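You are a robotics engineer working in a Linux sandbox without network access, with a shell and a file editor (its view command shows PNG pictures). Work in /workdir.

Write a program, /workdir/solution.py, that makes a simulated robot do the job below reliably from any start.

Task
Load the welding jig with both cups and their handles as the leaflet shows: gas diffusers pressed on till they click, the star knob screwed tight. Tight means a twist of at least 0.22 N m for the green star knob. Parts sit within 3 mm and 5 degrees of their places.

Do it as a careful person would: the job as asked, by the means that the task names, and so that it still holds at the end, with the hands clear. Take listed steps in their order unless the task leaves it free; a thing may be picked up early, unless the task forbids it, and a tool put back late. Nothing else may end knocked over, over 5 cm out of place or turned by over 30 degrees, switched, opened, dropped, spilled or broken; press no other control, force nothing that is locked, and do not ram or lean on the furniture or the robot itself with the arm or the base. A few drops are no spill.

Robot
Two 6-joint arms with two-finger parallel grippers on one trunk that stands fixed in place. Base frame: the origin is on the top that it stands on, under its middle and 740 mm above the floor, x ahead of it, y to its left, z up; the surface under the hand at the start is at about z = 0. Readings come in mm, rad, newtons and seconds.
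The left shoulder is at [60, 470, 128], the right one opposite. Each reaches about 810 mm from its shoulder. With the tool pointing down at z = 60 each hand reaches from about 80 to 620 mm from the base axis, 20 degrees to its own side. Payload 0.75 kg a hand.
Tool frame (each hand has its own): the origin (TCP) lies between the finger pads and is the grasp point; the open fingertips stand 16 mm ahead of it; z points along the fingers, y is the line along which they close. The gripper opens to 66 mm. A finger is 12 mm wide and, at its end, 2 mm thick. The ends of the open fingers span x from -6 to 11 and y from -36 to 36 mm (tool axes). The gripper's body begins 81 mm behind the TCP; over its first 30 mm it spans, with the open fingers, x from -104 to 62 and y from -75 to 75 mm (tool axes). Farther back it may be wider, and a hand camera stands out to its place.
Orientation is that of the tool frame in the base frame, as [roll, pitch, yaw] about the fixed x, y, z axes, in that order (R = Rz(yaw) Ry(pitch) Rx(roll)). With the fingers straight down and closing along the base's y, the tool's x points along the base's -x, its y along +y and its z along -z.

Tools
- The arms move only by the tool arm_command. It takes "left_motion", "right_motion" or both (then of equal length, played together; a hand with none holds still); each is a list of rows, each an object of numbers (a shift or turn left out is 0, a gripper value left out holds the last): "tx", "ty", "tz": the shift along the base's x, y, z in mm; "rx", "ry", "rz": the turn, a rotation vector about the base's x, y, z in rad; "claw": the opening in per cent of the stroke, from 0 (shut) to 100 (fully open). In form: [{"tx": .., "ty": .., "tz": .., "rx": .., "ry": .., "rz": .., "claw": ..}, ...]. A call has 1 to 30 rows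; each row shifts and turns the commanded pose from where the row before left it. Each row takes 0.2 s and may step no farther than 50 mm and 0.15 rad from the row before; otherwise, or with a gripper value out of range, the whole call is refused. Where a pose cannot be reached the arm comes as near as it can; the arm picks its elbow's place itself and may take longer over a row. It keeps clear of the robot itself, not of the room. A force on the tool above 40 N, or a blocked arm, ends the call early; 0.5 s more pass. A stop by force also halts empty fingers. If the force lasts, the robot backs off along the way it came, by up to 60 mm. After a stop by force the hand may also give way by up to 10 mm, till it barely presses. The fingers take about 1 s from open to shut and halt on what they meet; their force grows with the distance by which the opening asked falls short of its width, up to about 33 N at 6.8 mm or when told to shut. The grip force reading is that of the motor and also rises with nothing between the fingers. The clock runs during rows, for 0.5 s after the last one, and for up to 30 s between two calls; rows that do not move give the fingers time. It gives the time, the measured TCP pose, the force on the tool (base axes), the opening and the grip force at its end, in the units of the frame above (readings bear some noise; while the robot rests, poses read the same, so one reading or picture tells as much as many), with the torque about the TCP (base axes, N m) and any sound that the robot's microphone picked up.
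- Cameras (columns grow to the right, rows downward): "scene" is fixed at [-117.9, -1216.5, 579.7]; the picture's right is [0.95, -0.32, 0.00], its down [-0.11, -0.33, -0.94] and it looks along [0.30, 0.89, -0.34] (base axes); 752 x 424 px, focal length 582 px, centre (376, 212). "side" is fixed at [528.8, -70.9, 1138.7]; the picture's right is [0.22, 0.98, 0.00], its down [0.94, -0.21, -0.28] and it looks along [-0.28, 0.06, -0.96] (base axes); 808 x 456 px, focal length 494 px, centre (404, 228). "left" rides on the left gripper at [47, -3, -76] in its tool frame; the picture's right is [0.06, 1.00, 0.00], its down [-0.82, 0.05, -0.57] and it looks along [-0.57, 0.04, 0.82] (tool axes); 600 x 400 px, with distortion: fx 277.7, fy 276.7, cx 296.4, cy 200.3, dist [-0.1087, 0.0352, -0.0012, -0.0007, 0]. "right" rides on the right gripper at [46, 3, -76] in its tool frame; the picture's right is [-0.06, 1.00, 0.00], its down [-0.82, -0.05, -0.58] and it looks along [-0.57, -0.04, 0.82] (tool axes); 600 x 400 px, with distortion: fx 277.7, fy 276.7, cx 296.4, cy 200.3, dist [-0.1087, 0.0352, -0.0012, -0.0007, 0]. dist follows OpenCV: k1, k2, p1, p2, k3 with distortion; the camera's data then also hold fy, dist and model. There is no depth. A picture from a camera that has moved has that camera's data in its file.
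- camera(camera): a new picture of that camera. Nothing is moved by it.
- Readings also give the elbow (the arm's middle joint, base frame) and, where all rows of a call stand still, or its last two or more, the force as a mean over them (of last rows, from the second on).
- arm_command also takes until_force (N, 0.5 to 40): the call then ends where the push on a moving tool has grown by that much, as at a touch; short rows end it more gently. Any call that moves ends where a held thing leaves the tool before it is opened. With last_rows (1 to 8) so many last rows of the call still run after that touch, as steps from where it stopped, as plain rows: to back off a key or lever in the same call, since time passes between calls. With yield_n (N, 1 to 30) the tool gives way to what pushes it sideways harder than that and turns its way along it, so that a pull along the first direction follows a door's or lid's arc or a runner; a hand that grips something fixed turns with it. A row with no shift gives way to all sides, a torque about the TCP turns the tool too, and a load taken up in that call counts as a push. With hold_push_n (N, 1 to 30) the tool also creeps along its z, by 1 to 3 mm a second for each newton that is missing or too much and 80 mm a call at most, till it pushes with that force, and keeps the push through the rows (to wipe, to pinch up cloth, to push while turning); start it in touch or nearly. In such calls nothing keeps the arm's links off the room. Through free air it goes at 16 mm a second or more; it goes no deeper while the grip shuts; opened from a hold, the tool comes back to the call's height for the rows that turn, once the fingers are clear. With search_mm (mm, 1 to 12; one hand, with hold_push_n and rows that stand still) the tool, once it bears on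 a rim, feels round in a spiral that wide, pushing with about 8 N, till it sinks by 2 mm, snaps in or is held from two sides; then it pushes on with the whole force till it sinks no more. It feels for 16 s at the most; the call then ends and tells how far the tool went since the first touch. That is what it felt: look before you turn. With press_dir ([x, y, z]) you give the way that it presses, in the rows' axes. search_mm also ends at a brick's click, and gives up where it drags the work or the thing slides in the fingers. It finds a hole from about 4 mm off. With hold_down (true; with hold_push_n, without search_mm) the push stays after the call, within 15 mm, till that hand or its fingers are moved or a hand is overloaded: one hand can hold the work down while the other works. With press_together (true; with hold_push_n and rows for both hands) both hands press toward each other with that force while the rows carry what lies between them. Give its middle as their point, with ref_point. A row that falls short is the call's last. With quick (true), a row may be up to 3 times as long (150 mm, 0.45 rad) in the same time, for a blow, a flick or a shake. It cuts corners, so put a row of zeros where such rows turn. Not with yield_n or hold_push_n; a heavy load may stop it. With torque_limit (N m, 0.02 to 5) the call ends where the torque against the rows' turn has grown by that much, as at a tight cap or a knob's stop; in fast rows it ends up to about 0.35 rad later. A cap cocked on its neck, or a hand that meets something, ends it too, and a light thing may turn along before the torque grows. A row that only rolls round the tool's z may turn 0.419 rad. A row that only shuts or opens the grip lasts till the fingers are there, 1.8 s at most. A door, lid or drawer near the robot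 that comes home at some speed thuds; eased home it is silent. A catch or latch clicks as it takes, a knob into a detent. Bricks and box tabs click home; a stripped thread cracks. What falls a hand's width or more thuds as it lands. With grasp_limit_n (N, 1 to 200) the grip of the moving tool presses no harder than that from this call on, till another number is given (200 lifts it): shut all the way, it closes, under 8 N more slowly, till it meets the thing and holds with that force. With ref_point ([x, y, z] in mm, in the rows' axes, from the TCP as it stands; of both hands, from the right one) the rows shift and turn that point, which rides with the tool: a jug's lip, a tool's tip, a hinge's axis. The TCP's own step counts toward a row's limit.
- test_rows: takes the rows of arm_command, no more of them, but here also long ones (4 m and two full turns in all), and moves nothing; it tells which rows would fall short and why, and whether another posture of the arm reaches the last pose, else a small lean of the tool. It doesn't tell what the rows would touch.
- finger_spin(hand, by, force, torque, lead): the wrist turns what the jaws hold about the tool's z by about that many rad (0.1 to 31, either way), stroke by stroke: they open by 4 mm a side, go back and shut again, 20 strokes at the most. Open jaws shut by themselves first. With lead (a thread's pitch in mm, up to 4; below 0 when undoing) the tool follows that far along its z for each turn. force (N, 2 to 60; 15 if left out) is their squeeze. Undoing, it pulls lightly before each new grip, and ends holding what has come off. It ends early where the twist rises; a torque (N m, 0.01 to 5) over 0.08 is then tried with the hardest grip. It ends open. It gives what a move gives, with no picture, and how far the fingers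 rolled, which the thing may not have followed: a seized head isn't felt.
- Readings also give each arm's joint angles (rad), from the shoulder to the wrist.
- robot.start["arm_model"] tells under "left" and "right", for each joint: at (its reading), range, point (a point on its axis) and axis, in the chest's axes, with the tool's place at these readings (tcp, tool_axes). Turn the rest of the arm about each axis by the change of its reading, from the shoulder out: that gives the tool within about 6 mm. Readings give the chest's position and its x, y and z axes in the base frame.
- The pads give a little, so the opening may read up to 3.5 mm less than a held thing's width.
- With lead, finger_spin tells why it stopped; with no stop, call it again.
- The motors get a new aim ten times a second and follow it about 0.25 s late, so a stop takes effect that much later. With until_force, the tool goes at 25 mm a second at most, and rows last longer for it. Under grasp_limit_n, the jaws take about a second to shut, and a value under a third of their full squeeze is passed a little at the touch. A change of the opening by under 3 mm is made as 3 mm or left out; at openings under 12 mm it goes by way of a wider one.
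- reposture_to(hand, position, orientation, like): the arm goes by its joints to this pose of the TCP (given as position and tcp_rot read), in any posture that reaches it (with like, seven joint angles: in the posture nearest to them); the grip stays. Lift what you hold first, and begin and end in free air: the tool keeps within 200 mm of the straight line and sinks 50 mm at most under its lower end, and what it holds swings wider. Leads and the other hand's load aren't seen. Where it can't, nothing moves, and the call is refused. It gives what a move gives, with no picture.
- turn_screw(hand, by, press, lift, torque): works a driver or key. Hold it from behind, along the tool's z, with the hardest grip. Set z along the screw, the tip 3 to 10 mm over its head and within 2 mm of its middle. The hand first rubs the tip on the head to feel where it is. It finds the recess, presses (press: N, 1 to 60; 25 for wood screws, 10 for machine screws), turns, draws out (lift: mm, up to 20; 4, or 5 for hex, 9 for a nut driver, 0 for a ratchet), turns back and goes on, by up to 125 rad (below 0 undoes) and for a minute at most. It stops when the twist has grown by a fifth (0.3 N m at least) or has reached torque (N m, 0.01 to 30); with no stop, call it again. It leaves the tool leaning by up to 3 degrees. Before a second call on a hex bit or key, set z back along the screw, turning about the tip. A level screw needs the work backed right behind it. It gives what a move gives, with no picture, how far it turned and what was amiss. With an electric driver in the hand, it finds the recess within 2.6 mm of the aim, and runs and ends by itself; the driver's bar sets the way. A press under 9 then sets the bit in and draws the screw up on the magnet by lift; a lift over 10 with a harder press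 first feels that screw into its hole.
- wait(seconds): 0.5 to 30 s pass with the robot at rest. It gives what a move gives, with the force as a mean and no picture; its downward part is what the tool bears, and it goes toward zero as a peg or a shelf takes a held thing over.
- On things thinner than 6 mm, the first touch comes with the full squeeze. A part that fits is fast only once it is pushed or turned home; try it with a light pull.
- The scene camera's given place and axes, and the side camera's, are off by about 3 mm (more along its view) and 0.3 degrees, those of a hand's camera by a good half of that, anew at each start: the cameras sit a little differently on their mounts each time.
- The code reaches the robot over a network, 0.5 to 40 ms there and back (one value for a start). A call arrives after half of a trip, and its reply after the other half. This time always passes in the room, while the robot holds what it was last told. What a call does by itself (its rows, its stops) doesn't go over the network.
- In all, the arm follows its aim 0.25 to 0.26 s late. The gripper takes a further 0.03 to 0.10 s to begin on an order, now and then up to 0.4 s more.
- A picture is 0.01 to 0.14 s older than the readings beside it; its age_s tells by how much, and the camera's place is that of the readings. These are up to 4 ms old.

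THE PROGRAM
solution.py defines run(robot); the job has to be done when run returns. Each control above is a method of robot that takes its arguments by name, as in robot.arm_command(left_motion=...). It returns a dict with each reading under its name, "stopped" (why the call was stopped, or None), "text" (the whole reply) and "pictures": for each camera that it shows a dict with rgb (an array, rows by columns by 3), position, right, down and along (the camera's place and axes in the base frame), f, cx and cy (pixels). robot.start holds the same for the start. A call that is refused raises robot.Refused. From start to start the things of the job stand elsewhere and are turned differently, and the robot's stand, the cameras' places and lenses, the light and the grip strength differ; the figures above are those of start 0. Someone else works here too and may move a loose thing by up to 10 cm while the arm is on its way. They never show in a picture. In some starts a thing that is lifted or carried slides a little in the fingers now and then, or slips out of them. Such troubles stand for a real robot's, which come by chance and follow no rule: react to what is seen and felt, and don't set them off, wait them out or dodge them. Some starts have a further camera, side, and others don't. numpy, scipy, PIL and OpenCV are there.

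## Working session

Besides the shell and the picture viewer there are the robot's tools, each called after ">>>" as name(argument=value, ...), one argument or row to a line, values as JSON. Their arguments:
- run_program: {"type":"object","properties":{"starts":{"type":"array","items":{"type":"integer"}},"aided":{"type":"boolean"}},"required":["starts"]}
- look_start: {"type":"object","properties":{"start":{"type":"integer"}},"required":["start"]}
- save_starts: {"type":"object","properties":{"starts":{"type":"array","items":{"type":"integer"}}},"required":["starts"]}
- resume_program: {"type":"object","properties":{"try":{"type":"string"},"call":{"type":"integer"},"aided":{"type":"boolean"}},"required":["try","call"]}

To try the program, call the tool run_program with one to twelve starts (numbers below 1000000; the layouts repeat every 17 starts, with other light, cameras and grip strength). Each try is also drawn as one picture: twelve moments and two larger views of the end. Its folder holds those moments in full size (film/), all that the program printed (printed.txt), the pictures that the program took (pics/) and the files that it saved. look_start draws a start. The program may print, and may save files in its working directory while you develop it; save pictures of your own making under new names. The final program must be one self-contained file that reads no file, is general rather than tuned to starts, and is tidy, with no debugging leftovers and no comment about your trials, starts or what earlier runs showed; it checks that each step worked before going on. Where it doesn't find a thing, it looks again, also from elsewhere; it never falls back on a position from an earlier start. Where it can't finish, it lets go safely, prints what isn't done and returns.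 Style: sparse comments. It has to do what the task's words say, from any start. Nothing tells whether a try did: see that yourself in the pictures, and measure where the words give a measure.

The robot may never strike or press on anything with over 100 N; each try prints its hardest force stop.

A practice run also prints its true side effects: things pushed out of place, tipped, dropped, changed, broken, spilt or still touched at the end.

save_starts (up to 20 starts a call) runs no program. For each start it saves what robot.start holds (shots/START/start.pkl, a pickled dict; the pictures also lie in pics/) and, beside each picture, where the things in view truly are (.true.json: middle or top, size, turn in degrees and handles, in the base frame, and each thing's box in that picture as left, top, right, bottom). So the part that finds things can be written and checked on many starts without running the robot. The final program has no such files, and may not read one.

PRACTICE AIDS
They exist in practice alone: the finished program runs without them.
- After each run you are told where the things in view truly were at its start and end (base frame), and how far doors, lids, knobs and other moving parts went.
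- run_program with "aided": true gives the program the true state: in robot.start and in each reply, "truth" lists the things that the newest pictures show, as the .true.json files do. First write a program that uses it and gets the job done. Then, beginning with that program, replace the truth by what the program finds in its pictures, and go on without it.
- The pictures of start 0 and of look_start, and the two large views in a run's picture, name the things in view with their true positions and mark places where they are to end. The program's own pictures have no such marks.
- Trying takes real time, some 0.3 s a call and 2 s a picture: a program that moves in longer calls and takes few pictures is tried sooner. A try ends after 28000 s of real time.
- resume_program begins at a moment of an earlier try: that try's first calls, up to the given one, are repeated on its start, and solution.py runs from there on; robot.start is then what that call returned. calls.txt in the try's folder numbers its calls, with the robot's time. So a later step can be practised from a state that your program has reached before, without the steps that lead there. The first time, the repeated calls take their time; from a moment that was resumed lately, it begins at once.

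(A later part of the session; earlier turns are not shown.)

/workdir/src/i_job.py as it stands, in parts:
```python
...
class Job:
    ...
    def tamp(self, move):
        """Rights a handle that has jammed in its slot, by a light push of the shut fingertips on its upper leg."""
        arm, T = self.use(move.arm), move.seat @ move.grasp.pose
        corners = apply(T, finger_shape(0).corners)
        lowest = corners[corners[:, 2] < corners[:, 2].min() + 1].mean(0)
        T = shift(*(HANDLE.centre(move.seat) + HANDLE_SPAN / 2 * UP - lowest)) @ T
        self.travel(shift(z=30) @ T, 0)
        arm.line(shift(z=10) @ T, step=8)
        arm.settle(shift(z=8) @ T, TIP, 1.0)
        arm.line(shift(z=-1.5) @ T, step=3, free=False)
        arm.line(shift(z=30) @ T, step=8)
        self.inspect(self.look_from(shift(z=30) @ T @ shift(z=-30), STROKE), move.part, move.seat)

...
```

```bash
cd /workdir && sed -i 's/self.inspect(self.look_from(shift(z=30) @ T @ shift(z=-30), STROKE), move.part, move.seat)/self.inspect(self.look_from(shift(z=30) @ T @ shift(z=-30)), move.part, move.seat)/' src/i_job.py && cat dev/tamptest.py dev/build.sh dev/logwrap.py && dev/build.sh dev/tamptest.py && python3 -m pyflakes solution.py 2>/dev/null; cat src/f_arm.py
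```

```text
# development only: always tamps once, stops after the handles
_jammed=Job.jammed
def jammed(self,move):
    if move.part.kind is HANDLE and move.seat is not None and not hasattr(move.part,'tamped') and move.part.seated:
        move.part.tamped=True; move.part.seated=False
    return _jammed(self,move)
Job.jammed=jammed
#!/bin/bash
cd /workdir; cat src/[a-y]_*.py "$@" dev/logwrap.py > solution.py; python3 -m py_compile solution.py


import pickle, time, traceback
class Log:
    def __init__(s,robot):
        s.r=robot; s.start=robot.start; s.Refused=robot.Refused; s.log=[('start',{},s.slim(robot.start))]; s.notes=[]
    def slim(s,r):
        d={k:v for k,v in r.items() if k!='pictures'}
        d['pictures']={c:{k:v for k,v in p.items() if k!='rgb'} for c,p in r.get('pictures',{}).items()}
        return d
    def __getattr__(s,name):
        def call(**kw):
            t=time.time(); r=getattr(s.r,name)(**kw); d=s.slim(r); d['wall']=time.time()-t; d['cpu']=time.process_time()
            d['stack']=[f.name for f in traceback.extract_stack()[4:-1]]; s.log.append((name,kw,d)); return r
        return call
_run=run
def dbg(tag,*a,**k):
    LOG.notes.append((len(LOG.log)-1,tag,a,k))
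def run(robot):
    global LOG
    np.set_printoptions(precision=2,suppress=True,linewidth=200)
    LOG=Log(robot)
    try: _run(LOG)
    finally:
        pickle.dump(LOG.log,open('log.pkl','wb')); pickle.dump(LOG.notes,open('notes.pkl','wb'))
# ---------------------------------------------------------------- the arms

HOVER = 70.0


class Trouble(Exception):
    """A step did not work out."""


class Shifted(Trouble):
    """A part is not as planned, but it is known where it is."""


def joint_lag(q):
    """How far each joint rests beyond its command after moving forward (row 0) or backward (row 1)."""
    upper, fore = np.sin(q[1] + 0.2), np.sin(q[1] + q[2])
    return np.array([[-2.6, 0.5 + 5 * upper, -0.5, -2.3, -4, -2.6],
                     [2.6, 22 * upper + 21 * fore, 3.5 + 12 * fore, 2.3, 4, 2.6]]) / 1000


def row(step):
    return dict(zip(("tx", "ty", "tz", "rx", "ry", "rz"), step.tolist()))


class Arm:
    """One arm, steered in the jig's frame. It learns its own errors from pictures of the jig."""

    # joint zeros, base shift and turn, camera mount shift and turn, sag of shoulder and elbow
    DOUBT = np.array([0.005, 0.03, 0.03, 0.05, 0.05, 0.05, 25, 25, 8, 0.002, 0.002, 0.06,
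                      1.2, 1.2, 2, 0.003, 0.003, 0.003, 0.004, 0.004])
    STIFFNESS = np.array([43, 265, 227, 78, 37, 10.4]) * 1000
    DRIFT_GAIN = np.array([0.3, 0.3, 0.5, 0.25, 0.25, 0.2])
    SCATTER = np.array([0.35, 0.35, 0.35, 0.0018, 0.0018, 0.0018])

    def __init__(self, robot, name):
        self.robot, self.name = robot, name
        self.side = 1 if name == "left" else -1
        start = robot.start
        self.shoulder = np.round(np.add(start["chest position"], start["arm_model"][name]["point"][1]))
        self.sounds = ""
        self.note(start)
        self.command = self.read
        self.given_mount = inv(self.read) @ View(start["pictures"][name]).pose
        self.rough_base = np.eye(4)
        self.errors = np.zeros(len(self.DOUBT))
        self.covariance = np.diag(self.DOUBT ** 2)
        self.sightings = []
        self.trim = np.eye(4)
        self.drift = np.zeros(6)
        self.load = 0.0
        self.gain, self.level = np.ones(3, np.float32), 85.0

    # ---- state

    def note(self, reply):
        self.reply = reply
        self.read = shift(*reply[self.name + "_position"])
        self.read[:3, :3] = Rotation.from_euler("xyz", reply[self.name + "_tcp_rot"]).as_matrix()
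        self.q = inverse(self.shoulder, self.read)
        if self.q is None:
            self.q = np.delete(reply[self.name + "_joint angles"], 2) * [-self.side, 1, 1, -self.side, 1, -self.side]
        self.opening = reply[self.name + "_finger_gap"]
        self.twist = -self.read[:3, 2] @ reply[self.name + "_torque"]
        self.sounds += str(reply.get("heard", ""))

    def base(self, errors=None):
        return from_twist((self.errors if errors is None else errors)[6:12]) @ self.rough_base

    def mount(self, errors=None):
        return self.given_mount @ from_twist((self.errors if errors is None else errors)[12:18])

    @staticmethod
    def joint_errors(q, errors):
        fore = np.sin(q[1] + q[2])
        return errors[:6] + [0, errors[18] * (np.sin(q[1] + 0.2) + fore), errors[19] * fore, 0, 0, 0]

    def model(self, q, errors=None):
        errors = self.errors if errors is None else errors
        return self.base(errors) @ forward(self.shoulder, q + self.joint_errors(q, errors))

    @property
    def pose(self):
        return self.model(self.q) @ self.trim

    @property
    def clicked(self):
        return "snap" in self.sounds or "click" in self.sounds

    @property
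    def foot(self):
        return apply(self.base(), self.shoulder)

    def joints_for(self, T):
        q = inverse(self.shoulder, inv(self.base()) @ T @ inv(self.trim))
        return None if q is None else q - self.joint_errors(q - self.errors[:6], self.errors)

    def ease(self, T):
        """How far (rad) the nearest joint stays from its limit at tool pose T; below 0 if out of reach."""
        q = self.joints_for(T)
        if q is None:
            return -1.0
        return min((q - [-2.9, -1.7, 0.68, -2.0, 0.25, -2.98]).min(), ([2.9, 1.19, 3.0, 2.0, 2.15, 2.98] - q).min())

    # ---- self-calibration

    def look(self):
        view = View(self.robot.camera(camera=self.name)["pictures"][self.name])
        view.rgb *= self.gain
        view.level = self.level
        view.screens = [(finger_screen(self.opening), inv(self.mount()))]
        view.pose = self.pose @ self.mount()
        return view

    def sighting_error(self, q, seen, errors):
        """q is None for a sighting of the fingers."""
        camera = self.mount(errors) if q is None else self.model(q, errors) @ self.mount(errors)
        return to_twist(inv(camera @ seen))

    def sighting_slope(self, q, seen):
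        now = self.sighting_error(q, seen, self.errors)
        steps = np.diag(self.DOUBT * 1e-3)
        return now, np.array([self.sighting_error(q, seen, self.errors + s) - now for s in steps]).T / np.diag(steps)

    def scatter(self, q):
        return respread(self.model(q), self.SCATTER)

    def jig_spread(self):
        _, J = self.sighting_slope(self.q, inv(self.model(self.q) @ self.mount()))
        S = 1.5 * self.scatter(self.q)
        return np.linalg.cholesky(J @ self.covariance @ J.T + S @ S.T + 1e-10 * np.eye(6))

    def learn(self, q, fit):
        """Takes in a fit of the jig at joint angles q, or of the fingers (q is None)."""
        S = np.diag([0.3, 0.3, 0.3, 0.002, 0.002, 0.002]) if q is None else self.scatter(q)
        weight = np.linalg.solve(np.eye(6) + fit.info @ S @ S.T, fit.info)
        self.sightings.append([q, fit.pose, weight, None])
        early = len(self.sightings) <= 12
        for _ in range(2 if early else 1):
            for sighting in self.sightings if early else self.sightings[-1:]:
                error, J = self.sighting_slope(*sighting[:2])
                sighting[3] = J.T @ sighting[2] @ np.c_[J, J @ self.errors - error]
            total = sum(sighting[3] for sighting in self.sightings)
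            self.covariance = inv(total[:, :-1] + np.diag(self.DOUBT ** -2.0))
            self.errors = self.covariance @ total[:, -1]

    # ---- motion

    def call(self, tool, **arguments):
        try:
            self.note(getattr(self.robot, tool)(**arguments))
        except self.robot.Refused as refusal:
            raise Trouble(f"the {self.name} arm refused: {refusal}") from None
        return self.reply

    def anchor(self):
        """Makes the commanded pose known exactly. Only in free air."""
        angles = Rotation.from_matrix(self.read[:3, :3]).as_euler("xyz")
        command = shift(z=4) @ self.read
        with contextlib.suppress(Trouble):
            self.call("reposture_to", hand=self.name, position=command[:3, 3].tolist(), orientation=angles.tolist(),
                      like=self.reply[self.name + "_joint angles"])
            self.command, self.drift = command, np.zeros(6)

    def rows_to(self, commands):
        rows = []
        for last, command in zip([self.command, *commands], commands):
            step = gap(last, command)
            count = int(max(norm(step[:3]) / 49, norm(step[3:]) / 0.148)) + 1
            rows += [row(step / count) for _ in range(count)]
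        return rows

    def play(self, commands, opening=None, **options):
        """Sends commanded poses (as the robot reads them) row by row."""
        rows = self.rows_to(commands)
        if opening is not None:
            rows[0]["claw"] = float(np.clip(100 * opening / STROKE, 0, 100))
        for first in range(0, len(rows), 30):
            reply = self.call("arm_command", **{self.name + "_motion": rows[first:first + 30]}, **options)
            if reply["stopped"] or "out of reach" in reply["text"] and len(rows) > 1:
                self.command = self.command_for(self.q, 0)
                raise Trouble(f"the {self.name} arm stopped: {reply['stopped'] or 'out of reach'}")
        self.command = commands[-1]

    def command_for(self, q, way):
        """The command that brings the joints to rest at q, each moving its way (1, -1, or 0 to stay)."""
        forth, back = joint_lag(q)
        sag = -self.load * jacobian(q, PAD)[2] / self.STIFFNESS if self.load else 0
        return moved(forward(self.shoulder, q - sag - (forth + back) / 2 - way * (forth - back) / 2), -self.drift)

    def follow(self, path, free=True, **options):
        """Moves through joint positions, leading each joint by its friction, and eases off at the end."""
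        at, way, commands = self.q.copy(), np.zeros(6), []
        for q in path:
            moving = np.abs(q - at) > 0.0005
            at, way = np.where(moving, q, at), np.where(moving, np.sign(q - at), way)
            commands.append(self.command_for(q, way))
        self.play(commands + commands[-1:] * 2 + [self.command_for(path[-1], 0)], **options)
        if free:
            most = np.array([2, 2, 4, 0.006, 0.006, 0.006])
            self.drift += np.clip(gap(forward(self.shoulder, path[-1]), self.read), -most, most) * self.DRIFT_GAIN

    def glide(self, poses, **options):
        path = [self.joints_for(T) for T in poses]
        if any(q is None for q in path):
            raise Trouble(f"the {self.name} arm cannot reach")
        # A nearly straight elbow has to move slowly, or its motor's torque reads as a force on the tool.
        steps = [np.linspace(a, b, int(abs(b[2] - a[2]) / max(0.3 * min(a[2], b[2]) - 0.15, 0.04)) + 2)[1:]
                 for a, b in zip([self.q, *path], path)]
        self.follow(np.vstack(steps), **options)

    def line(self, T, step=25.0, **options):
        self.glide(between(self.pose, T, step), **options)

    def withdraw(self, length):
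        """Backs off along the fingers, as far as the arm reaches."""
        way = between(self.pose, self.pose @ shift(z=-length), 15)
        with contextlib.suppress(Trouble):
            self.glide(list(itertools.takewhile(lambda T: self.ease(T) > -0.03, way)) or [self.pose])

    def grip(self, opening):
        self.play([self.command], opening)

    def roll(self, angle, advance=0.0, **options):
        """Turns the hand about its own axis; tells whether it got all the way."""
        count, axis = int(abs(angle) / 0.41) + 1, self.command[:3, 2]
        rows = [row(np.r_[axis * advance, axis * angle] / count)] * count
        stopped = self.call("arm_command", **{self.name + "_motion": rows}, **options)["stopped"]
        self.command = self.command_for(self.q, 0) if stopped else self.command @ shift(z=advance) @ turn(z=angle)
        return not stopped

    def allows(self, T, opening):
        """Whether the controller lets the hand come this near to the robot's own body."""
        trunk, hover = self.base()[:2, 3], T @ shift(z=-HOVER)
        to_foot, to_trunk = self.foot[:2] - T[:2, 3], trunk - T[:2, 3]
        if norm(to_foot) > 205 and min(norm(to_trunk), norm(trunk - apply(hover, -HAND * UP)[:2])) > 135:
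            return True
        nearer = min(to_foot, to_trunk, key=norm)
        heading, _, _, _, _, roll = self.polar(T)
        path = [self.joints_for(P) for P in (self.from_polar(heading, 300, 220, roll=roll), hover,
                                             shift(*(2 * nearer / norm(nearer))) @ T)]
        if any(q is None for q in path):
            return False
        way = [self.command] + [self.command_for(q, 0) for q in [(self.q + path[0]) / 2, *path]]
        rows = [dict(row(gap(A, B)), claw=100 * opening / STROKE) for A, B in zip(way, way[1:])]
        try:
            return "body" not in self.robot.test_rows(**{self.name + "_motion": rows})["text"]
        except self.robot.Refused:
            return False

    def settle(self, T, point, tolerance, tries=4):
        """Nudges until point (tool frame) is where tool pose T puts it."""
        for _ in range(tries):
            error = gap(self.pose @ shift(*point), T @ shift(*point))
            dbg('nudge', error)
            if norm(error[:2]) < tolerance and abs(error[2]) < 1.2 and norm(error[3:]) < 0.02:
                return
            self.glide([T])

    def polar(self, T):
        """Heading, radius and height about the shoulder, two leans, and the roll of the hand."""
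        x, y, _ = T[:3, 3] - self.foot
        heading = np.arctan2(y, x)
        local = turn(z=-heading) @ T
        axis = np.cross(-UP, local[:3, 2])
        lean = axis / (norm(axis) + 1e-12) * np.arccos(np.clip(-local[2, 2], -1, 1))
        roll = -yaw_of(turn(*-lean) @ local @ DOWN.T)
        q = self.joints_for(T)
        near = roll if q is None else q[5]
        return np.array([heading, np.hypot(x, y), T[2, 3], lean[0], lean[1], near + wrap(roll - near)])

    def from_polar(self, heading, radius, z, sideways=0.0, inward=0.0, roll=0.0):
        return (shift(*self.foot[:2]) @ turn(z=heading) @ shift(radius, 0, z)
                @ turn(sideways, inward) @ turn(z=-roll) @ DOWN)

    def within_reach(self, polar, elbow=0.0):
        """The pose at these polar values, with the hand leaning, or drawn in, as far as it must be to get there."""
        leans = np.arange(0, 0.9, 0.025)
        for nearer, lean, way in itertools.product(range(0, 100, 10), leans, SIDES):
            T = self.from_polar(*(np.array(polar) - [0, nearer, 0, 0, lean * way, 0]))
            if self.ease(T) > -0.03 and self.joints_for(T)[2] > elbow:
                return T
        return None

    def arc(self, start, end, height):
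        """Poses from start up to the height, round the shoulder, and down to end."""
        elbow = min([1.0, *(q[2] for q in map(self.joints_for, (start, end)) if q is not None)])
        a, d = self.polar(start), self.polar(end)
        b, c = a.copy(), d.copy()
        b[2], c[2] = max(a[2], height), max(d[2], height)
        poses = []
        for first, last in (a, b), (b, c), (c, d):
            way = last - first
            length = norm([way[0] * max(first[1], last[1]), way[1], way[2]])
            count = np.ceil(max(length / 40, norm([way[0] - way[5], way[3], way[4]]) / 0.13, abs(way[0]) / 0.15))
            poses += [self.within_reach(first + way * k / count, elbow) for k in range(1, int(count) + 1)]
        return [T for T in poses[:-1] if T is not None] + [end]
```

>>> run_program(
  starts=[41,47,51,43],
  aided=true,
)

```text
start 41: the program ran to its end; ended at 890 s after 696 calls; force stops 9, the hardest at 40 N; side effects: none; picture: runs/030_start41/film.png
truly, at the start (base frame, mm): copper nest middle [285.0, 424.0, 9.0], turned 45.0 degrees; blue handle block middle [366.0, 147.0, 23.0], turned -55.0 degrees; small steel cup middle [358.0, 292.0, 31.0], turned -64.0 degrees; small cup handle middle [481.0, 157.0, 6.0], turned 82.0 degrees; red pressure disc middle [560.0, 240.0, 16.0], turned -5.0 degrees; copper nest middle [321.0, -286.0, 9.0], turned -161.0 degrees; blue handle block middle [572.0, -389.0, 23.0], turned 161.0 degrees; small steel cup middle [197.0, -447.0, 31.0], turned 96.0 degrees; small cup handle middle [423.0, -316.0, 6.0], turned -92.0 degrees; red pressure disc middle [170.0, -308.0, 16.0], turned 11.0 degrees; grey clamp bar middle [480.0, -21.0, 6.0], turned -81.0 degrees; brass collar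 middle [293.0, 231.0, 6.0], turned -27.0 degrees; gas diffuser middle [115.0, 2.0, 27.0], turned -15.0 degrees; gas diffuser middle [131.0, -192.0, 27.0], turned -82.0 degrees; green star knob middle [558.0, -445.0, 12.0], turned -2.0 degrees; leaflet middle [649.0, -47.0, 133.0], turned -85.0 degrees
truly, at the end (base frame, mm): copper nest middle [310.0, 10.0, 25.0], turned 104.0 degrees; blue handle block middle [310.0, 55.0, 39.0], turned 90.0 degrees; small steel cup middle [310.0, 10.0, 57.0], turned -154.0 degrees; small cup handle middle [309.0, -148.0, 60.0], turned -90.0 degrees; red pressure disc middle [310.0, 10.0, 98.0], turned -49.0 degrees; copper nest middle [310.0, -110.0, 25.0], turned 106.0 degrees; blue handle block middle [310.0, -155.0, 39.0], turned -90.0 degrees; small steel cup middle [310.0, -109.0, 57.0], turned 170.0 degrees; small cup handle middle [309.0, 49.0, 60.0], turned 90.0 degrees; red pressure disc middle [310.0, -109.0, 98.0], turned 11.0 degrees; grey clamp bar middle [485.0, -18.0, 6.0], turned -83.0 degrees; brass collar middle [293.0, 231.0, 6.0], turned -27.0 degrees; gas diffuser middle [353.0, 50.0, 48.0], turned 60.0 degrees; gas diffuser middle [353.0, -150.0, 48.0], turned -172.0 degrees; green star knob middle [558.0, -445.0, 12.0], turned -2.0 degrees
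the copper nest does not lie where it did
the right arm stopped: stopped in row 4 (right hand): the force on the tool passed its limit at 40 N (the readings are from after the stop); the commanded pose is now the measured one
the right arm stopped: stopped in row 4 (right hand): the force on the tool passed its limit at 40 N (the readings are from after the stop); the commanded pose is now the measured one
the right arm stopped: stopped in row 4 (right hand): the force on the tool passed its limit at 40 N (the readings are from after the stop); the commanded pose is now the measured one
the right arm stopped: stopped in row 4 (right hand): the force on the tool passed its limit at 40 N (the readings are from after the stop); the commanded pose is now the measured one
the right arm stopped: stopped in row 4 (right hand): the force on the tool passed its limit at 40 N (the readings are from after the stop); the commanded pose is now the measured one
the right arm stopped: stopped in row 4 (right hand): the force on the tool passed its limit at 40 N (the readings are from after the stop); the commanded pose is now the measured one
the right arm stopped: stopped in row 3 (right hand): the force on the tool passed its limit at 40 N (the readings are from after the stop); the commanded pose is now the measured one
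the left arm stopped: stopped in row 3 (left hand): the force on the tool passed its limit at 40 N (the readings are from after the stop); the commanded pose is now the measured one
the left arm stopped: stopped in row 3 (left hand): the force on the tool passed its limit at 40 N (the readings are from after the stop); the commanded pose is now the measured one
Stopped: the grey clamp bar would not be seated
Not seated: 1 x grey clamp bar, 1 x brass collar, 1 x green star knob
The star knob is not tight.

start 47: the program ran to its end; ended at 996 s after 717 calls; force stops 5, the hardest at 40 N; side effects: none; picture: runs/030_start47/film.png
truly, at the start (base frame, mm): copper nest middle [367.0, 250.0, 9.0], turned -49.0 degrees; blue handle block middle [520.0, 169.0, 23.0], turned 179.0 degrees; small steel cup middle [321.0, 93.0, 31.0], turned -24.0 degrees; small cup handle middle [330.0, 173.0, 6.0], turned 72.0 degrees; red pressure disc middle [202.0, 133.0, 16.0], turned -75.0 degrees; copper nest middle [423.0, -198.0, 9.0], turned -75.0 degrees; blue handle block middle [225.0, -524.0, 23.0], turned 86.0 degrees; small steel cup middle [427.0, -326.0, 31.0], turned 175.0 degrees; small cup handle middle [405.0, -411.0, 6.0], turned -91.0 degrees; red pressure disc middle [390.0, -517.0, 16.0], turned -14.0 degrees; grey clamp bar middle [489.0, 48.0, 6.0], turned -91.0 degrees; brass collar middle [436.0, 36.0, 6.0], turned 40.0 degrees; gas diffuser middle [116.0, 257.0, 27.0], turned 80.0 degrees; gas diffuser middle [209.0, -609.0, 27.0], turned -45.0 degrees; green star knob middle [508.0, -410.0, 12.0], turned 51.0 degrees; leaflet middle [650.0, -245.0, 133.0], turned -90.0 degrees
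truly, at the end (base frame, mm): copper nest middle [310.0, -90.0, 25.0], turned 71.0 degrees; blue handle block middle [310.0, -45.0, 39.0], turned 91.0 degrees; small steel cup middle [310.0, -210.0, 57.0], turned 7.0 degrees; small cup handle middle [311.0, -52.0, 60.0], turned 92.0 degrees; red pressure disc middle [310.0, -210.0, 98.0], turned -105.0 degrees; copper nest middle [310.0, -210.0, 25.0], turned -149.0 degrees; blue handle block middle [310.0, -255.0, 39.0], turned -90.0 degrees; small steel cup middle [311.0, -90.0, 57.0], turned 54.0 degrees; small cup handle middle [310.0, -248.0, 60.0], turned -92.0 degrees; red pressure disc middle [310.0, -90.0, 98.0], turned 61.0 degrees; grey clamp bar middle [311.0, -151.0, 104.0], turned -90.0 degrees; brass collar middle [311.0, -150.0, 116.0], turned 44.0 degrees; gas diffuser middle [353.0, -50.0, 48.0], turned -132.0 degrees; gas diffuser middle [353.0, -250.0, 48.0], turned -12.0 degrees; green star knob middle [310.0, -150.0, 134.0], turned -58.0 degrees
the gas diffuser has slid in the fingers
the gas diffuser has slid in the fingers
the steel cup does not lie where it did
the right arm stopped: stopped in row 4 (right hand): the force on the tool passed its limit at 40 N (the readings are from after the stop); the commanded pose is now the measured one
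the right arm stopped: stopped in row 3 (right hand): the force on the tool passed its limit at 40 N (the readings are from after the stop); the commanded pose is now the measured one
the right arm stopped: stopped in row 3 (right hand): the force on the tool passed its limit at 40 N (the readings are from after the stop); the commanded pose is now the measured one
the right arm stopped: stopped in row 3 (right hand): the force on the tool passed its limit at 40 N (the readings are from after the stop); the commanded pose is now the measured one
the right arm stopped: stopped in row 4 (right hand): the force on the tool passed its limit at 40 N (the readings are from after the stop); the commanded pose is now the measured one
All parts are seated.
The star knob is tight.

start 51: the program ran to its end; ended at 854 s after 602 calls; force stops 8, the hardest at 40 N; side effects: none; picture: runs/030_start51/film.png
truly, at the start (base frame, mm): copper nest middle [162.0, 162.0, 9.0], turned 32.0 degrees; blue handle block middle [462.0, 143.0, 23.0], turned 159.0 degrees; small steel cup middle [285.0, 236.0, 31.0], turned 16.0 degrees; small cup handle middle [392.0, 301.0, 6.0], turned 47.0 degrees; red pressure disc middle [478.0, 313.0, 16.0], turned -73.0 degrees; copper nest middle [361.0, -269.0, 9.0], turned 174.0 degrees; blue handle block middle [357.0, -357.0, 23.0], turned -50.0 degrees; small steel cup middle [288.0, -368.0, 31.0], turned 104.0 degrees; small cup handle middle [462.0, -286.0, 6.0], turned -111.0 degrees; red pressure disc middle [497.0, -354.0, 16.0], turned 99.0 degrees; grey clamp bar middle [447.0, 11.0, 6.0], turned -135.0 degrees; brass collar middle [265.0, 147.0, 6.0], turned -109.0 degrees; gas diffuser middle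 [215.0, 385.0, 27.0], turned -49.0 degrees; gas diffuser middle [169.0, -290.0, 27.0], turned -10.0 degrees; green star knob middle [439.0, -176.0, 12.0], turned 177.0 degrees; leaflet middle [653.0, -69.0, 133.0], turned -88.0 degrees
truly, at the end (base frame, mm): copper nest middle [310.0, 10.0, 25.0], turned 137.0 degrees; blue handle block middle [310.0, 55.0, 39.0], turned 89.0 degrees; small steel cup middle [310.0, 10.0, 57.0], turned -33.0 degrees; small cup handle middle [310.0, -148.0, 60.0], turned -92.0 degrees; red pressure disc middle [310.0, 10.0, 98.0], turned -118.0 degrees; copper nest middle [310.0, -110.0, 25.0], turned 99.0 degrees; blue handle block middle [310.0, -156.0, 39.0], turned -89.0 degrees; small steel cup middle [310.0, -109.0, 57.0], turned 168.0 degrees; small cup handle middle [310.0, 48.0, 60.0], turned 92.0 degrees; red pressure disc middle [311.0, -110.0, 98.0], turned 144.0 degrees; grey clamp bar middle [447.0, 9.0, 6.0], turned -132.0 degrees; brass collar middle [265.0, 147.0, 6.0], turned -109.0 degrees; gas diffuser middle [353.0, 50.0, 48.0], turned -19.0 degrees; gas diffuser middle [353.0, -150.0, 48.0], turned -92.0 degrees; green star knob middle [439.0, -176.0, 12.0], turned 177.0 degrees
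the gas diffuser has slid in the fingers
the right arm stopped: stopped in row 4 (right hand): the force on the tool passed its limit at 40 N (the readings are from after the stop); the commanded pose is now the measured one
the right arm stopped: stopped in row 4 (right hand): the force on the tool passed its limit at 40 N (the readings are from after the stop); the commanded pose is now the measured one
the right arm stopped: stopped in row 4 (right hand): the force on the tool passed its limit at 40 N (the readings are from after the stop); the commanded pose is now the measured one
the right arm stopped: stopped in row 4 (right hand): the force on the tool passed its limit at 40 N (the readings are from after the stop); the commanded pose is now the measured one
the right arm stopped: stopped in row 4 (right hand): the force on the tool passed its limit at 40 N (the readings are from after the stop); the commanded pose is now the measured one
the right arm stopped: stopped in row 4 (right hand): the force on the tool passed its limit at 40 N (the readings are from after the stop); the commanded pose is now the measured one
the right arm stopped: stopped in row 4 (right hand): the force on the tool passed its limit at 40 N (the readings are from after the stop); the commanded pose is now the measured one
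the right arm stopped: stopped in row 6 (right hand): the held thing left the tool; the commanded pose is now the measured one
the right arm stopped: stopped in row 4 (right hand): the force on the tool passed its limit at 40 N (the readings are from after the stop); the commanded pose is now the measured one
Stopped: the grey clamp bar would not be seated
Not seated: 1 x grey clamp bar, 1 x brass collar, 1 x green star knob
The star knob is not tight.

start 43: the program ran to its end; ended at 851 s after 572 calls; force stops 0; side effects: none; picture: runs/030_start43/film.png
truly, at the start (base frame, mm): copper nest middle [383.0, 147.0, 9.0], turned -51.0 degrees; blue handle block middle [501.0, 64.0, 23.0], turned -153.0 degrees; small steel cup middle [552.0, 236.0, 31.0], turned -158.0 degrees; small cup handle middle [306.0, 257.0, 6.0], turned 90.0 degrees; red pressure disc middle [495.0, 353.0, 16.0], turned -107.0 degrees; copper nest middle [546.0, -316.0, 9.0], turned -23.0 degrees; blue handle block middle [186.0, -261.0, 23.0], turned 114.0 degrees; small steel cup middle [342.0, -552.0, 31.0], turned 167.0 degrees; small cup handle middle [349.0, -316.0, 6.0], turned -110.0 degrees; red pressure disc middle [258.0, -465.0, 16.0], turned -40.0 degrees; grey clamp bar middle [455.0, -78.0, 6.0], turned 101.0 degrees; brass collar middle [303.0, 308.0, 6.0], turned 36.0 degrees; gas diffuser middle [334.0, 434.0, 27.0], turned -72.0 degrees; gas diffuser middle [347.0, -263.0, 27.0], turned -105.0 degrees; green star knob middle [564.0, -407.0, 12.0], turned -45.0 degrees; leaflet middle [653.0, -33.0, 133.0], turned -93.0 degrees
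truly, at the end (base frame, mm): copper nest middle [310.0, 10.0, 25.0], turned 55.0 degrees; blue handle block middle [310.0, 56.0, 39.0], turned 89.0 degrees; small steel cup middle [310.0, 10.0, 57.0], turned 124.0 degrees; small cup handle middle [310.0, 49.0, 60.0], turned 90.0 degrees; red pressure disc middle [310.0, 10.0, 98.0], turned -152.0 degrees; copper nest middle [310.0, -110.0, 25.0], turned -38.0 degrees; blue handle block middle [310.0, -155.0, 39.0], turned -90.0 degrees; small steel cup middle [311.0, -110.0, 57.0], turned -87.0 degrees; small cup handle middle [310.0, -148.0, 60.0], turned -92.0 degrees; red pressure disc middle [310.0, -110.0, 98.0], turned 20.0 degrees; grey clamp bar middle [310.0, -50.0, 104.0], turned 90.0 degrees; brass collar middle [310.0, -50.0, 116.0], turned -23.0 degrees; gas diffuser middle [353.0, 50.0, 48.0], turned -60.0 degrees; gas diffuser middle [353.0, -150.0, 48.0], turned -151.0 degrees; green star knob middle [310.0, -50.0, 134.0], turned 48.0 degrees
the blue handle block has slid in the fingers
All parts are seated.
The star knob is tight.
```

```bash
cd /workdir/dev && export OMP_NUM_THREADS=1 && cat stops.py trace.py && python3 stops.py 030 | cut -c1-330
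```

```text
import pickle,sys,glob,numpy as np
np.set_printoptions(precision=2,suppress=True,linewidth=200)
for r in sorted(x for a in sys.argv[1:] for x in glob.glob('/workdir/runs/'+a+'*')):
    L=pickle.load(open(r+'/log.pkl','rb')); N=pickle.load(open(r+'/notes.pkl','rb')); last=None
    for i,(n,kw,d) in enumerate(L):
        if n=='arm_command' and (d.get('stopped') and 'torque' not in d['stopped'] or 'out of reach' in d.get('text','')):
            s='left' if 'left_motion' in kw else 'right'; mv=[a[0] for j,t,a,_ in N if t=='move' and j<i][-1:]
            print(r[-11:],i,mv,s,d['stack'][3:-3],(d['stopped'] or [l for l in d['text'].split('\n') if 'out of reach' in l][0])[:170].replace('the readings are from after the stop); the commanded pose is now the measured one',''))
            print('    from',last[s+'_position'],last[s+'_joint angles'],'to',d[s+'_position'],d[s+'_joint angles'],d[s+'_ft_force'],d.get('heard',''))
            if 'force' in str(d['stopped']): print('    ',np.array([[x.get(k,0) for k in('tx','ty','tz')] for x in kw[s+'_motion']]).round().astype(int).tolist()[:10])
        if 'left_position' in d: last=d
from show import *
def trace(run,a,b):
    idx,get,L,N=runviews(run); last={}
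    for i,(n,kw,r) in enumerate(L):
        if 'left_position' not in r: continue
        side='left' if 'left_motion' in kw or kw.get('hand')=='left' else 'right'
        T=readpose(r,side); S=np.array([60,470*(1 if side=='left' else -1),128.]); q=inverse(S,T)
        if a<=i<=b and side in last:
            rows=kw.get(side+'_motion',[]); c=np.array([[x.get(k,0) for k in('tx','ty','tz')] for x in rows]).sum(0)
            snd=[l for l in r['text'].split('\n') if 'sound' in l.lower() or 'heard' in l.lower()]
            print(i,n[:3],side[0],len(rows),'cmd',np.round(c,1),'moved',np.round(gap(last[side][0],T)[:3],1),'dq',np.round((q-last[side][1])*1000,1),'F',r[side+'_ft_force'],'gap',r[side+'_finger_gap'],r['stopped'] or '',*snd)
        last[side]=T,q
if __name__=='__main__':
    for k in range(2,len(sys.argv),2): trace(sys.argv[1],int(sys.argv[k]),int(sys.argv[k+1]))
030_start41 574 ['grey clamp bar'] right ['carry_out', 'insert', 'travel', 'glide'] stopped in row 4 (right hand): the force on the tool passed its limit at 40 N (
    from [478.7, -21.3, 30.0] [0.698, 0.855, 0.0, 0.958, 0.436, 1.082, -1.218] to [473.0, -26.3, 30.5] [0.696, 0.838, 0.0, 0.986, 0.438, 1.094, -1.196] [1.5, 0.0, -1.9] 
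     [[0, -3, 39], [-2, -1, 36], [1, 1, 43], [-2, -1, 31], [-37, 1, 4], [-37, -5, -8], [-16, -1, 0], [-17, -4, -1], [-33, -8, -2], [-32, -10, -1]]
030_start41 587 ['grey clamp bar'] right ['carry_out', 'insert', 'travel', 'glide'] stopped in row 4 (right hand): the force on the tool passed its limit at 40 N (
    from [478.6, -19.9, 30.9] [0.7, 0.859, 0.0, 0.946, 0.433, 1.091, -1.203] to [472.5, -24.6, 30.3] [0.7, 0.843, 0.0, 0.977, 0.436, 1.1, -1.18] [0.9, -1.0, -2.5] 
     [[0, -2, 38], [-2, -1, 37], [1, 1, 44], [-2, -1, 32], [-37, 1, 4], [-37, -6, -8], [-16, -1, 0], [-17, -4, -1], [-33, -8, -2], [-32, -10, -1]]
030_start41 604 ['grey clamp bar'] right ['carry_out', 'insert', 'travel', 'glide'] stopped in row 4 (right hand): the force on the tool passed its limit at 40 N (
    from [476.7, -22.5, 26.6] [0.702, 0.855, 0.0, 0.969, 0.429, 1.079, -1.21] to [471.9, -27.7, 25.5] [0.696, 0.841, 0.0, 0.997, 0.435, 1.087, -1.196] [1.2, 1.4, -1.2] 
     [[-2, -4, 36], [-2, -1, 38], [1, 1, 44], [-2, -2, 32], [-37, 1, 4], [-37, -5, -8], [-16, -1, 0], [-17, -4, -1], [-33, -8, -2], [-32, -10, -1]]
030_start41 618 ['grey clamp bar'] right ['carry_out', 'insert', 'travel', 'glide'] stopped in row 4 (right hand): the force on the tool passed its limit at 40 N (
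    from [477.4, -20.8, 27.4] [0.702, 0.86, 0.0, 0.956, 0.429, 1.084, -1.199] to [472.9, -26.3, 26.5] [0.698, 0.846, 0.0, 0.981, 0.433, 1.098, -1.182] [0.4, 1.6, -1.6] 
     [[-1, -4, 36], [-2, -1, 38], [1, 1, 44], [-2, -1, 32], [-37, 1, 4], [-37, -5, -8], [-16, -1, 0], [-17, -4, -1], [-33, -8, -2], [-32, -10, -1]]
030_start41 631 ['grey clamp bar'] right ['carry_out', 'insert', 'travel', 'glide'] stopped in row 4 (right hand): the force on the tool passed its limit at 40 N (
    from [479.7, -19.1, 30.0] [0.7, 0.873, 0.0, 0.923, 0.429, 1.107, -1.194] to [476.1, -23.7, 30.9] [0.698, 0.857, 0.0, 0.948, 0.428, 1.114, -1.175] [0.6, 0.3, -2.0] 
     [[0, -3, 38], [-2, -1, 37], [1, 1, 44], [-2, -1, 32], [-37, 1, 4], [-37, -6, -8], [-16, -1, 0], [-17, -4, -1], [-33, -8, -2], [-32, -10, -1]]
030_start41 646 ['grey clamp bar'] right ['carry_out', 'insert', 'travel', 'glide'] stopped in row 4 (right hand): the force on the tool passed its limit at 40 N (
    from [478.9, -19.3, 26.3] [0.702, 0.871, 0.0, 0.941, 0.431, 1.089, -1.189] to [475.2, -25.7, 29.4] [0.695, 0.848, 0.0, 0.97, 0.436, 1.1, -1.176] [0.7, 0.5, -2.0] 
     [[-1, -2, 36], [-2, -1, 38], [1, 1, 44], [-2, -1, 32], [-37, 1, 4], [-37, -6, -8], [-16, -2, 0], [-17, -4, -1], [-33, -8, -2], [-32, -10, -1]]
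030_start41 662 ['grey clamp bar'] right ['carry_out', 'insert', 'travel', 'glide'] stopped in row 3 (right hand): the force on the tool passed its limit at 40 N (
    from [479.4, -16.1, 32.8] [0.707, 0.871, 0.0, 0.916, 0.422, 1.103, -1.176] to [478.2, -21.5, 30.7] [0.7, 0.862, 0.0, 0.939, 0.424, 1.107, -1.171] [3.7, 2.6, -2.2] 
     [[0, -2, 41], [-2, -1, 36], [1, 1, 43], [-2, -1, 31], [-37, 0, 4], [-37, -6, -8], [-16, -2, 0], [-17, -4, -1], [-33, -9, -2], [-32, -11, -1]]
030_start41 677 ['grey clamp bar'] left ['carry_out', 'insert', 'travel', 'glide'] stopped in row 3 (left hand): the force on the tool passed its limit at 40 N (
    from [482.4, -13.2, 40.0] [0.756, 0.862, 0.0, 0.929, 0.387, 0.956, -0.829] to [479.5, -7.6, 35.9] [0.752, 0.857, 0.0, 0.946, 0.386, 0.969, -0.81] [-0.7, 0.0, -2.9] 
     [[0, 4, 38], [-2, 2, 37], [1, 0, 44], [-2, 2, 32], [-36, -15, 5], [-35, -10, -1], [-35, -8, -1], [-35, -5, -7], [-34, -3, -1], [1, -2, -34]]
030_start41 690 ['grey clamp bar'] left ['carry_out', 'insert', 'travel', 'glide'] stopped in row 3 (left hand): the force on the tool passed its limit at 40 N (
    from [481.5, -13.3, 39.1] [0.756, 0.871, 0.0, 0.915, 0.389, 0.976, -0.833] to [478.7, -5.5, 33.1] [0.749, 0.866, 0.0, 0.935, 0.387, 0.993, -0.817] [-5.6, 4.7, -3.1] 
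     [[-1, 4, 38], [-2, 2, 37], [1, 0, 44], [-2, 2, 32], [-36, -15, 5], [-35, -10, -1], [-36, -6, -7], [-33, -6, 0], [-34, -3, -1], [1, -2, -33]]
030_start47 543 ['grey clamp bar'] right ['carry_out', 'insert', 'travel', 'glide'] stopped in row 4 (right hand): the force on the tool passed its limit at 40 N (
    from [492.7, 33.2, 37.3] [0.709, 0.937, 0.0, 0.873, 0.681, 0.925, 2.039] to [489.7, 26.5, 31.4] [0.703, 0.934, 0.0, 0.892, 0.67, 0.941, 2.065] [1.5, 0.4, -2.0] 
     [[0, -4, 39], [-1, 0, 43], [-2, -1, 37], [-2, -2, 32], [-14, -13, 2], [-14, -13, 2], [-8, -8, -5], [-8, -9, -1], [-9, -10, -2], [-12, -13, -1]]
030_start47 557 ['grey clamp bar'] right ['carry_out', 'insert', 'travel', 'glide'] stopped in row 3 (right hand): the force on the tool passed its limit at 40 N (
    from [493.4, 35.7, 36.6] [0.712, 0.951, 0.0, 0.846, 0.672, 0.934, 2.059] to [487.5, 29.5, 23.4] [0.712, 0.946, 0.0, 0.894, 0.672, 0.927, 2.073] [2.8, 2.9, -1.4] 
     [[0, -3, 38], [-1, 0, 43], [-2, -1, 37], [-2, -2, 32], [-14, -13, 2], [-14, -13, 2], [-8, -8, -5], [-8, -9, -1], [-9, -10, -2], [-12, -13, -1]]
030_start47 574 ['grey clamp bar'] right ['carry_out', 'insert', 'travel', 'glide'] stopped in row 3 (right hand): the force on the tool passed its limit at 40 N (
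    from [493.8, 37.8, 28.6] [0.716, 0.972, 0.0, 0.831, 0.66, 0.93, 2.082] to [490.7, 34.8, 25.0] [0.716, 0.97, 0.0, 0.841, 0.658, 0.942, 2.098] [0.7, -0.8, -0.4] 
     [[-3, -3, 22], [1, -1, 33], [-1, 0, 38], [-2, -2, 27], [0, 0, 39], [-15, -14, -5], [-15, -14, -5], [-7, -7, 1], [-9, -9, -1], [-9, -10, -2]]
030_start47 591 ['grey clamp bar'] right ['carry_out', 'insert', 'travel', 'glide'] stopped in row 3 (right hand): the force on the tool passed its limit at 40 N (
    from [493.6, 37.1, 30.3] [0.716, 0.965, 0.0, 0.836, 0.658, 0.929, 2.091] to [489.4, 33.1, 22.5] [0.716, 0.963, 0.0, 0.86, 0.658, 0.932, 2.105] [5.6, 4.8, -2.2] 
     [[-1, -4, 34], [-1, 0, 45], [-2, -1, 39], [-2, -2, 34], [-14, -13, 2], [-14, -13, 2], [-8, -8, -5], [-8, -9, -1], [-9, -10, -2], [-12, -13, -1]]
030_start47 604 ['grey clamp bar'] right ['carry_out', 'insert', 'travel', 'glide'] stopped in row 4 (right hand): the force on the tool passed its limit at 40 N (
    from [495.4, 38.0, 26.4] [0.717, 0.979, 0.0, 0.822, 0.648, 0.927, 2.108] to [490.3, 33.7, 21.7] [0.717, 0.974, 0.0, 0.84, 0.642, 0.942, 2.129] [-6.6, -5.4, -0.9] 
     [[-3, -3, 23], [1, -1, 33], [-1, 0, 38], [-2, -2, 27], [0, 0, 39], [-14, -14, -2], [-14, -14, -2], [-6, -6, -5], [-6, -7, -1], [-7, -7, -1]]
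030_start51 474 ['grey clamp bar'] right ['carry_out', 'insert', 'travel', 'glide'] stopped in row 4 (right hand): the force on the tool passed its limit at 40 N (
    from [439.1, 20.4, 38.7] [0.946, 0.799, 0.0, 1.007, -0.126, 0.972, 0.195] to [436.8, 16.3, 44.1] [0.946, 0.784, 0.0, 1.014, -0.127, 0.997, 0.192] [2.7, 3.3, -1.2] 
     [[-3, -3, 38], [0, 2, 44], [-1, -2, 38], [-2, -2, 32], [-21, -8, -3], [-19, -8, -2], [-19, -8, -2], [-18, -7, -1], [-18, -9, -2], [-18, -10, -2]]
030_start51 487 ['grey clamp bar'] right ['carry_out', 'insert', 'travel', 'glide'] stopped in row 4 (right hand): the force on the tool passed its limit at 40 N (
    from [441.1, 21.3, 37.8] [0.944, 0.808, 0.0, 0.997, -0.127, 0.974, 0.195] to [438.4, 16.8, 37.3] [0.944, 0.801, 0.0, 1.007, -0.129, 0.99, 0.188] [-0.9, -0.7, -2.4] 
     [[-3, -4, 37], [0, 2, 44], [-2, -2, 32], [-1, 0, 43], [-21, -9, -8], [-20, -7, -2], [-19, -8, -2], [-18, -7, -1], [-19, -9, -2], [-18, -10, -2]]
030_start51 501 ['grey clamp bar'] right ['carry_out', 'insert', 'travel', 'glide'] stopped in row 4 (right hand): the force on the tool passed its limit at 40 N (
    from [440.2, 19.7, 39.4] [0.944, 0.799, 0.0, 1.009, -0.127, 0.97, 0.195] to [437.6, 14.5, 41.3] [0.944, 0.785, 0.0, 1.023, -0.129, 0.988, 0.19] [2.0, 0.8, -2.1] 
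     [[-2, -3, 38], [0, 2, 44], [-1, -2, 37], [-2, -2, 32], [-21, -7, -3], [-19, -7, -2], [-19, -8, -2], [-18, -7, -1], [-19, -9, -2], [-18, -10, -2]]
030_start51 517 ['grey clamp bar'] right ['carry_out', 'insert', 'travel', 'glide'] stopped in row 4 (right hand): the force on the tool passed its limit at 40 N (
    from [440.1, 20.8, 38.2] [0.944, 0.806, 0.0, 0.995, -0.119, 0.979, 0.185] to [436.2, 14.7, 39.1] [0.944, 0.791, 0.0, 1.016, -0.12, 0.998, 0.183] [-2.4, -3.0, -3.8] 
     [[-2, -3, 37], [0, 2, 44], [-2, -2, 32], [-1, -1, 38], [-9, -2, -8], [-9, -2, -8], [-22, -12, 11], [-19, -8, -2], [-18, -7, -1], [-19, -9, -2]]
030_start51 534 ['grey clamp bar'] right ['carry_out', 'insert', 'travel', 'glide'] stopped in row 4 (right hand): the force on the tool passed its limit at 40 N (
    from [441.2, 22.0, 38.0] [0.946, 0.81, 0.0, 0.993, -0.126, 0.972, 0.19] to [438.4, 17.7, 39.4] [0.946, 0.794, 0.0, 1.014, -0.127, 0.981, 0.187] [0.0, 0.7, -2.5] 
     [[-2, -4, 37], [0, 2, 44], [-2, -2, 32], [-1, 0, 43], [-21, -9, -8], [-20, -8, -2], [-19, -8, -2], [-18, -7, -1], [-19, -9, -2], [-18, -10, -2]]
030_start51 548 ['grey clamp bar'] right ['carry_out', 'insert', 'travel', 'glide'] stopped in row 4 (right hand): the force on the tool passed its limit at 40 N (
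    from [439.9, 21.5, 38.7] [0.946, 0.805, 0.0, 0.998, -0.124, 0.976, 0.188] to [437.0, 17.4, 39.6] [0.946, 0.794, 0.0, 1.012, -0.124, 0.988, 0.185] [0.2, -0.6, -2.8] 
     [[-2, -3, 38], [0, 2, 44], [-2, -2, 32], [-1, 0, 43], [-21, -9, -8], [-19, -8, -2], [-19, -8, -2], [-18, -7, -1], [-19, -9, -2], [-18, -10, -2]]
030_start51 562 ['grey clamp bar'] right ['carry_out', 'insert', 'travel', 'glide'] stopped in row 4 (right hand): the force on the tool passed its limit at 40 N (
    from [439.9, 21.8, 37.8] [0.944, 0.81, 0.0, 0.991, -0.12, 0.979, 0.185] to [436.5, 17.0, 39.4] [0.944, 0.798, 0.0, 1.004, -0.119, 1.002, 0.178] [3.0, 5.2, -2.1] 
     [[-2, -4, 38], [-2, 0, 37], [1, 1, 44], [-2, -2, 32], [-21, -8, -3], [-19, -8, -2], [-19, -8, -2], [-18, -7, -1], [-19, -9, -2], [-18, -10, -2]]
030_start51 574 ['grey clamp bar'] right ['carry_out', 'pick', 'line', 'glide'] stopped in row 6 (right hand): the held thing left the tool; the commanded pose is now the measured one
    from [440.4, 23.7, 21.2] [0.948, 0.82, 0.0, 1.031, -0.131, 0.908, 0.201] to [440.5, 22.8, 46.7] [0.948, 0.791, 0.0, 1.002, -0.127, 0.969, 0.194] [-1.3, -0.9, -0.1] 
030_start51 596 ['grey clamp bar'] right ['carry_out', 'insert', 'travel', 'glide'] stopped in row 4 (right hand): the force on the tool passed its limit at 40 N (
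    from [439.2, 18.7, 38.6] [0.937, 0.792, 0.0, 1.023, -0.099, 0.962, 0.124] to [437.2, 15.6, 44.1] [0.937, 0.78, 0.0, 1.023, -0.099, 0.986, 0.122] [0.5, 1.6, -1.3] 
     [[-3, -3, 38], [0, 2, 44], [-1, -2, 37], [-2, -2, 32], [-11, -3, 2], [-11, -3, 2], [-12, -5, -4], [-12, -5, -4], [-22, -9, -2], [-21, -9, -1]]
```

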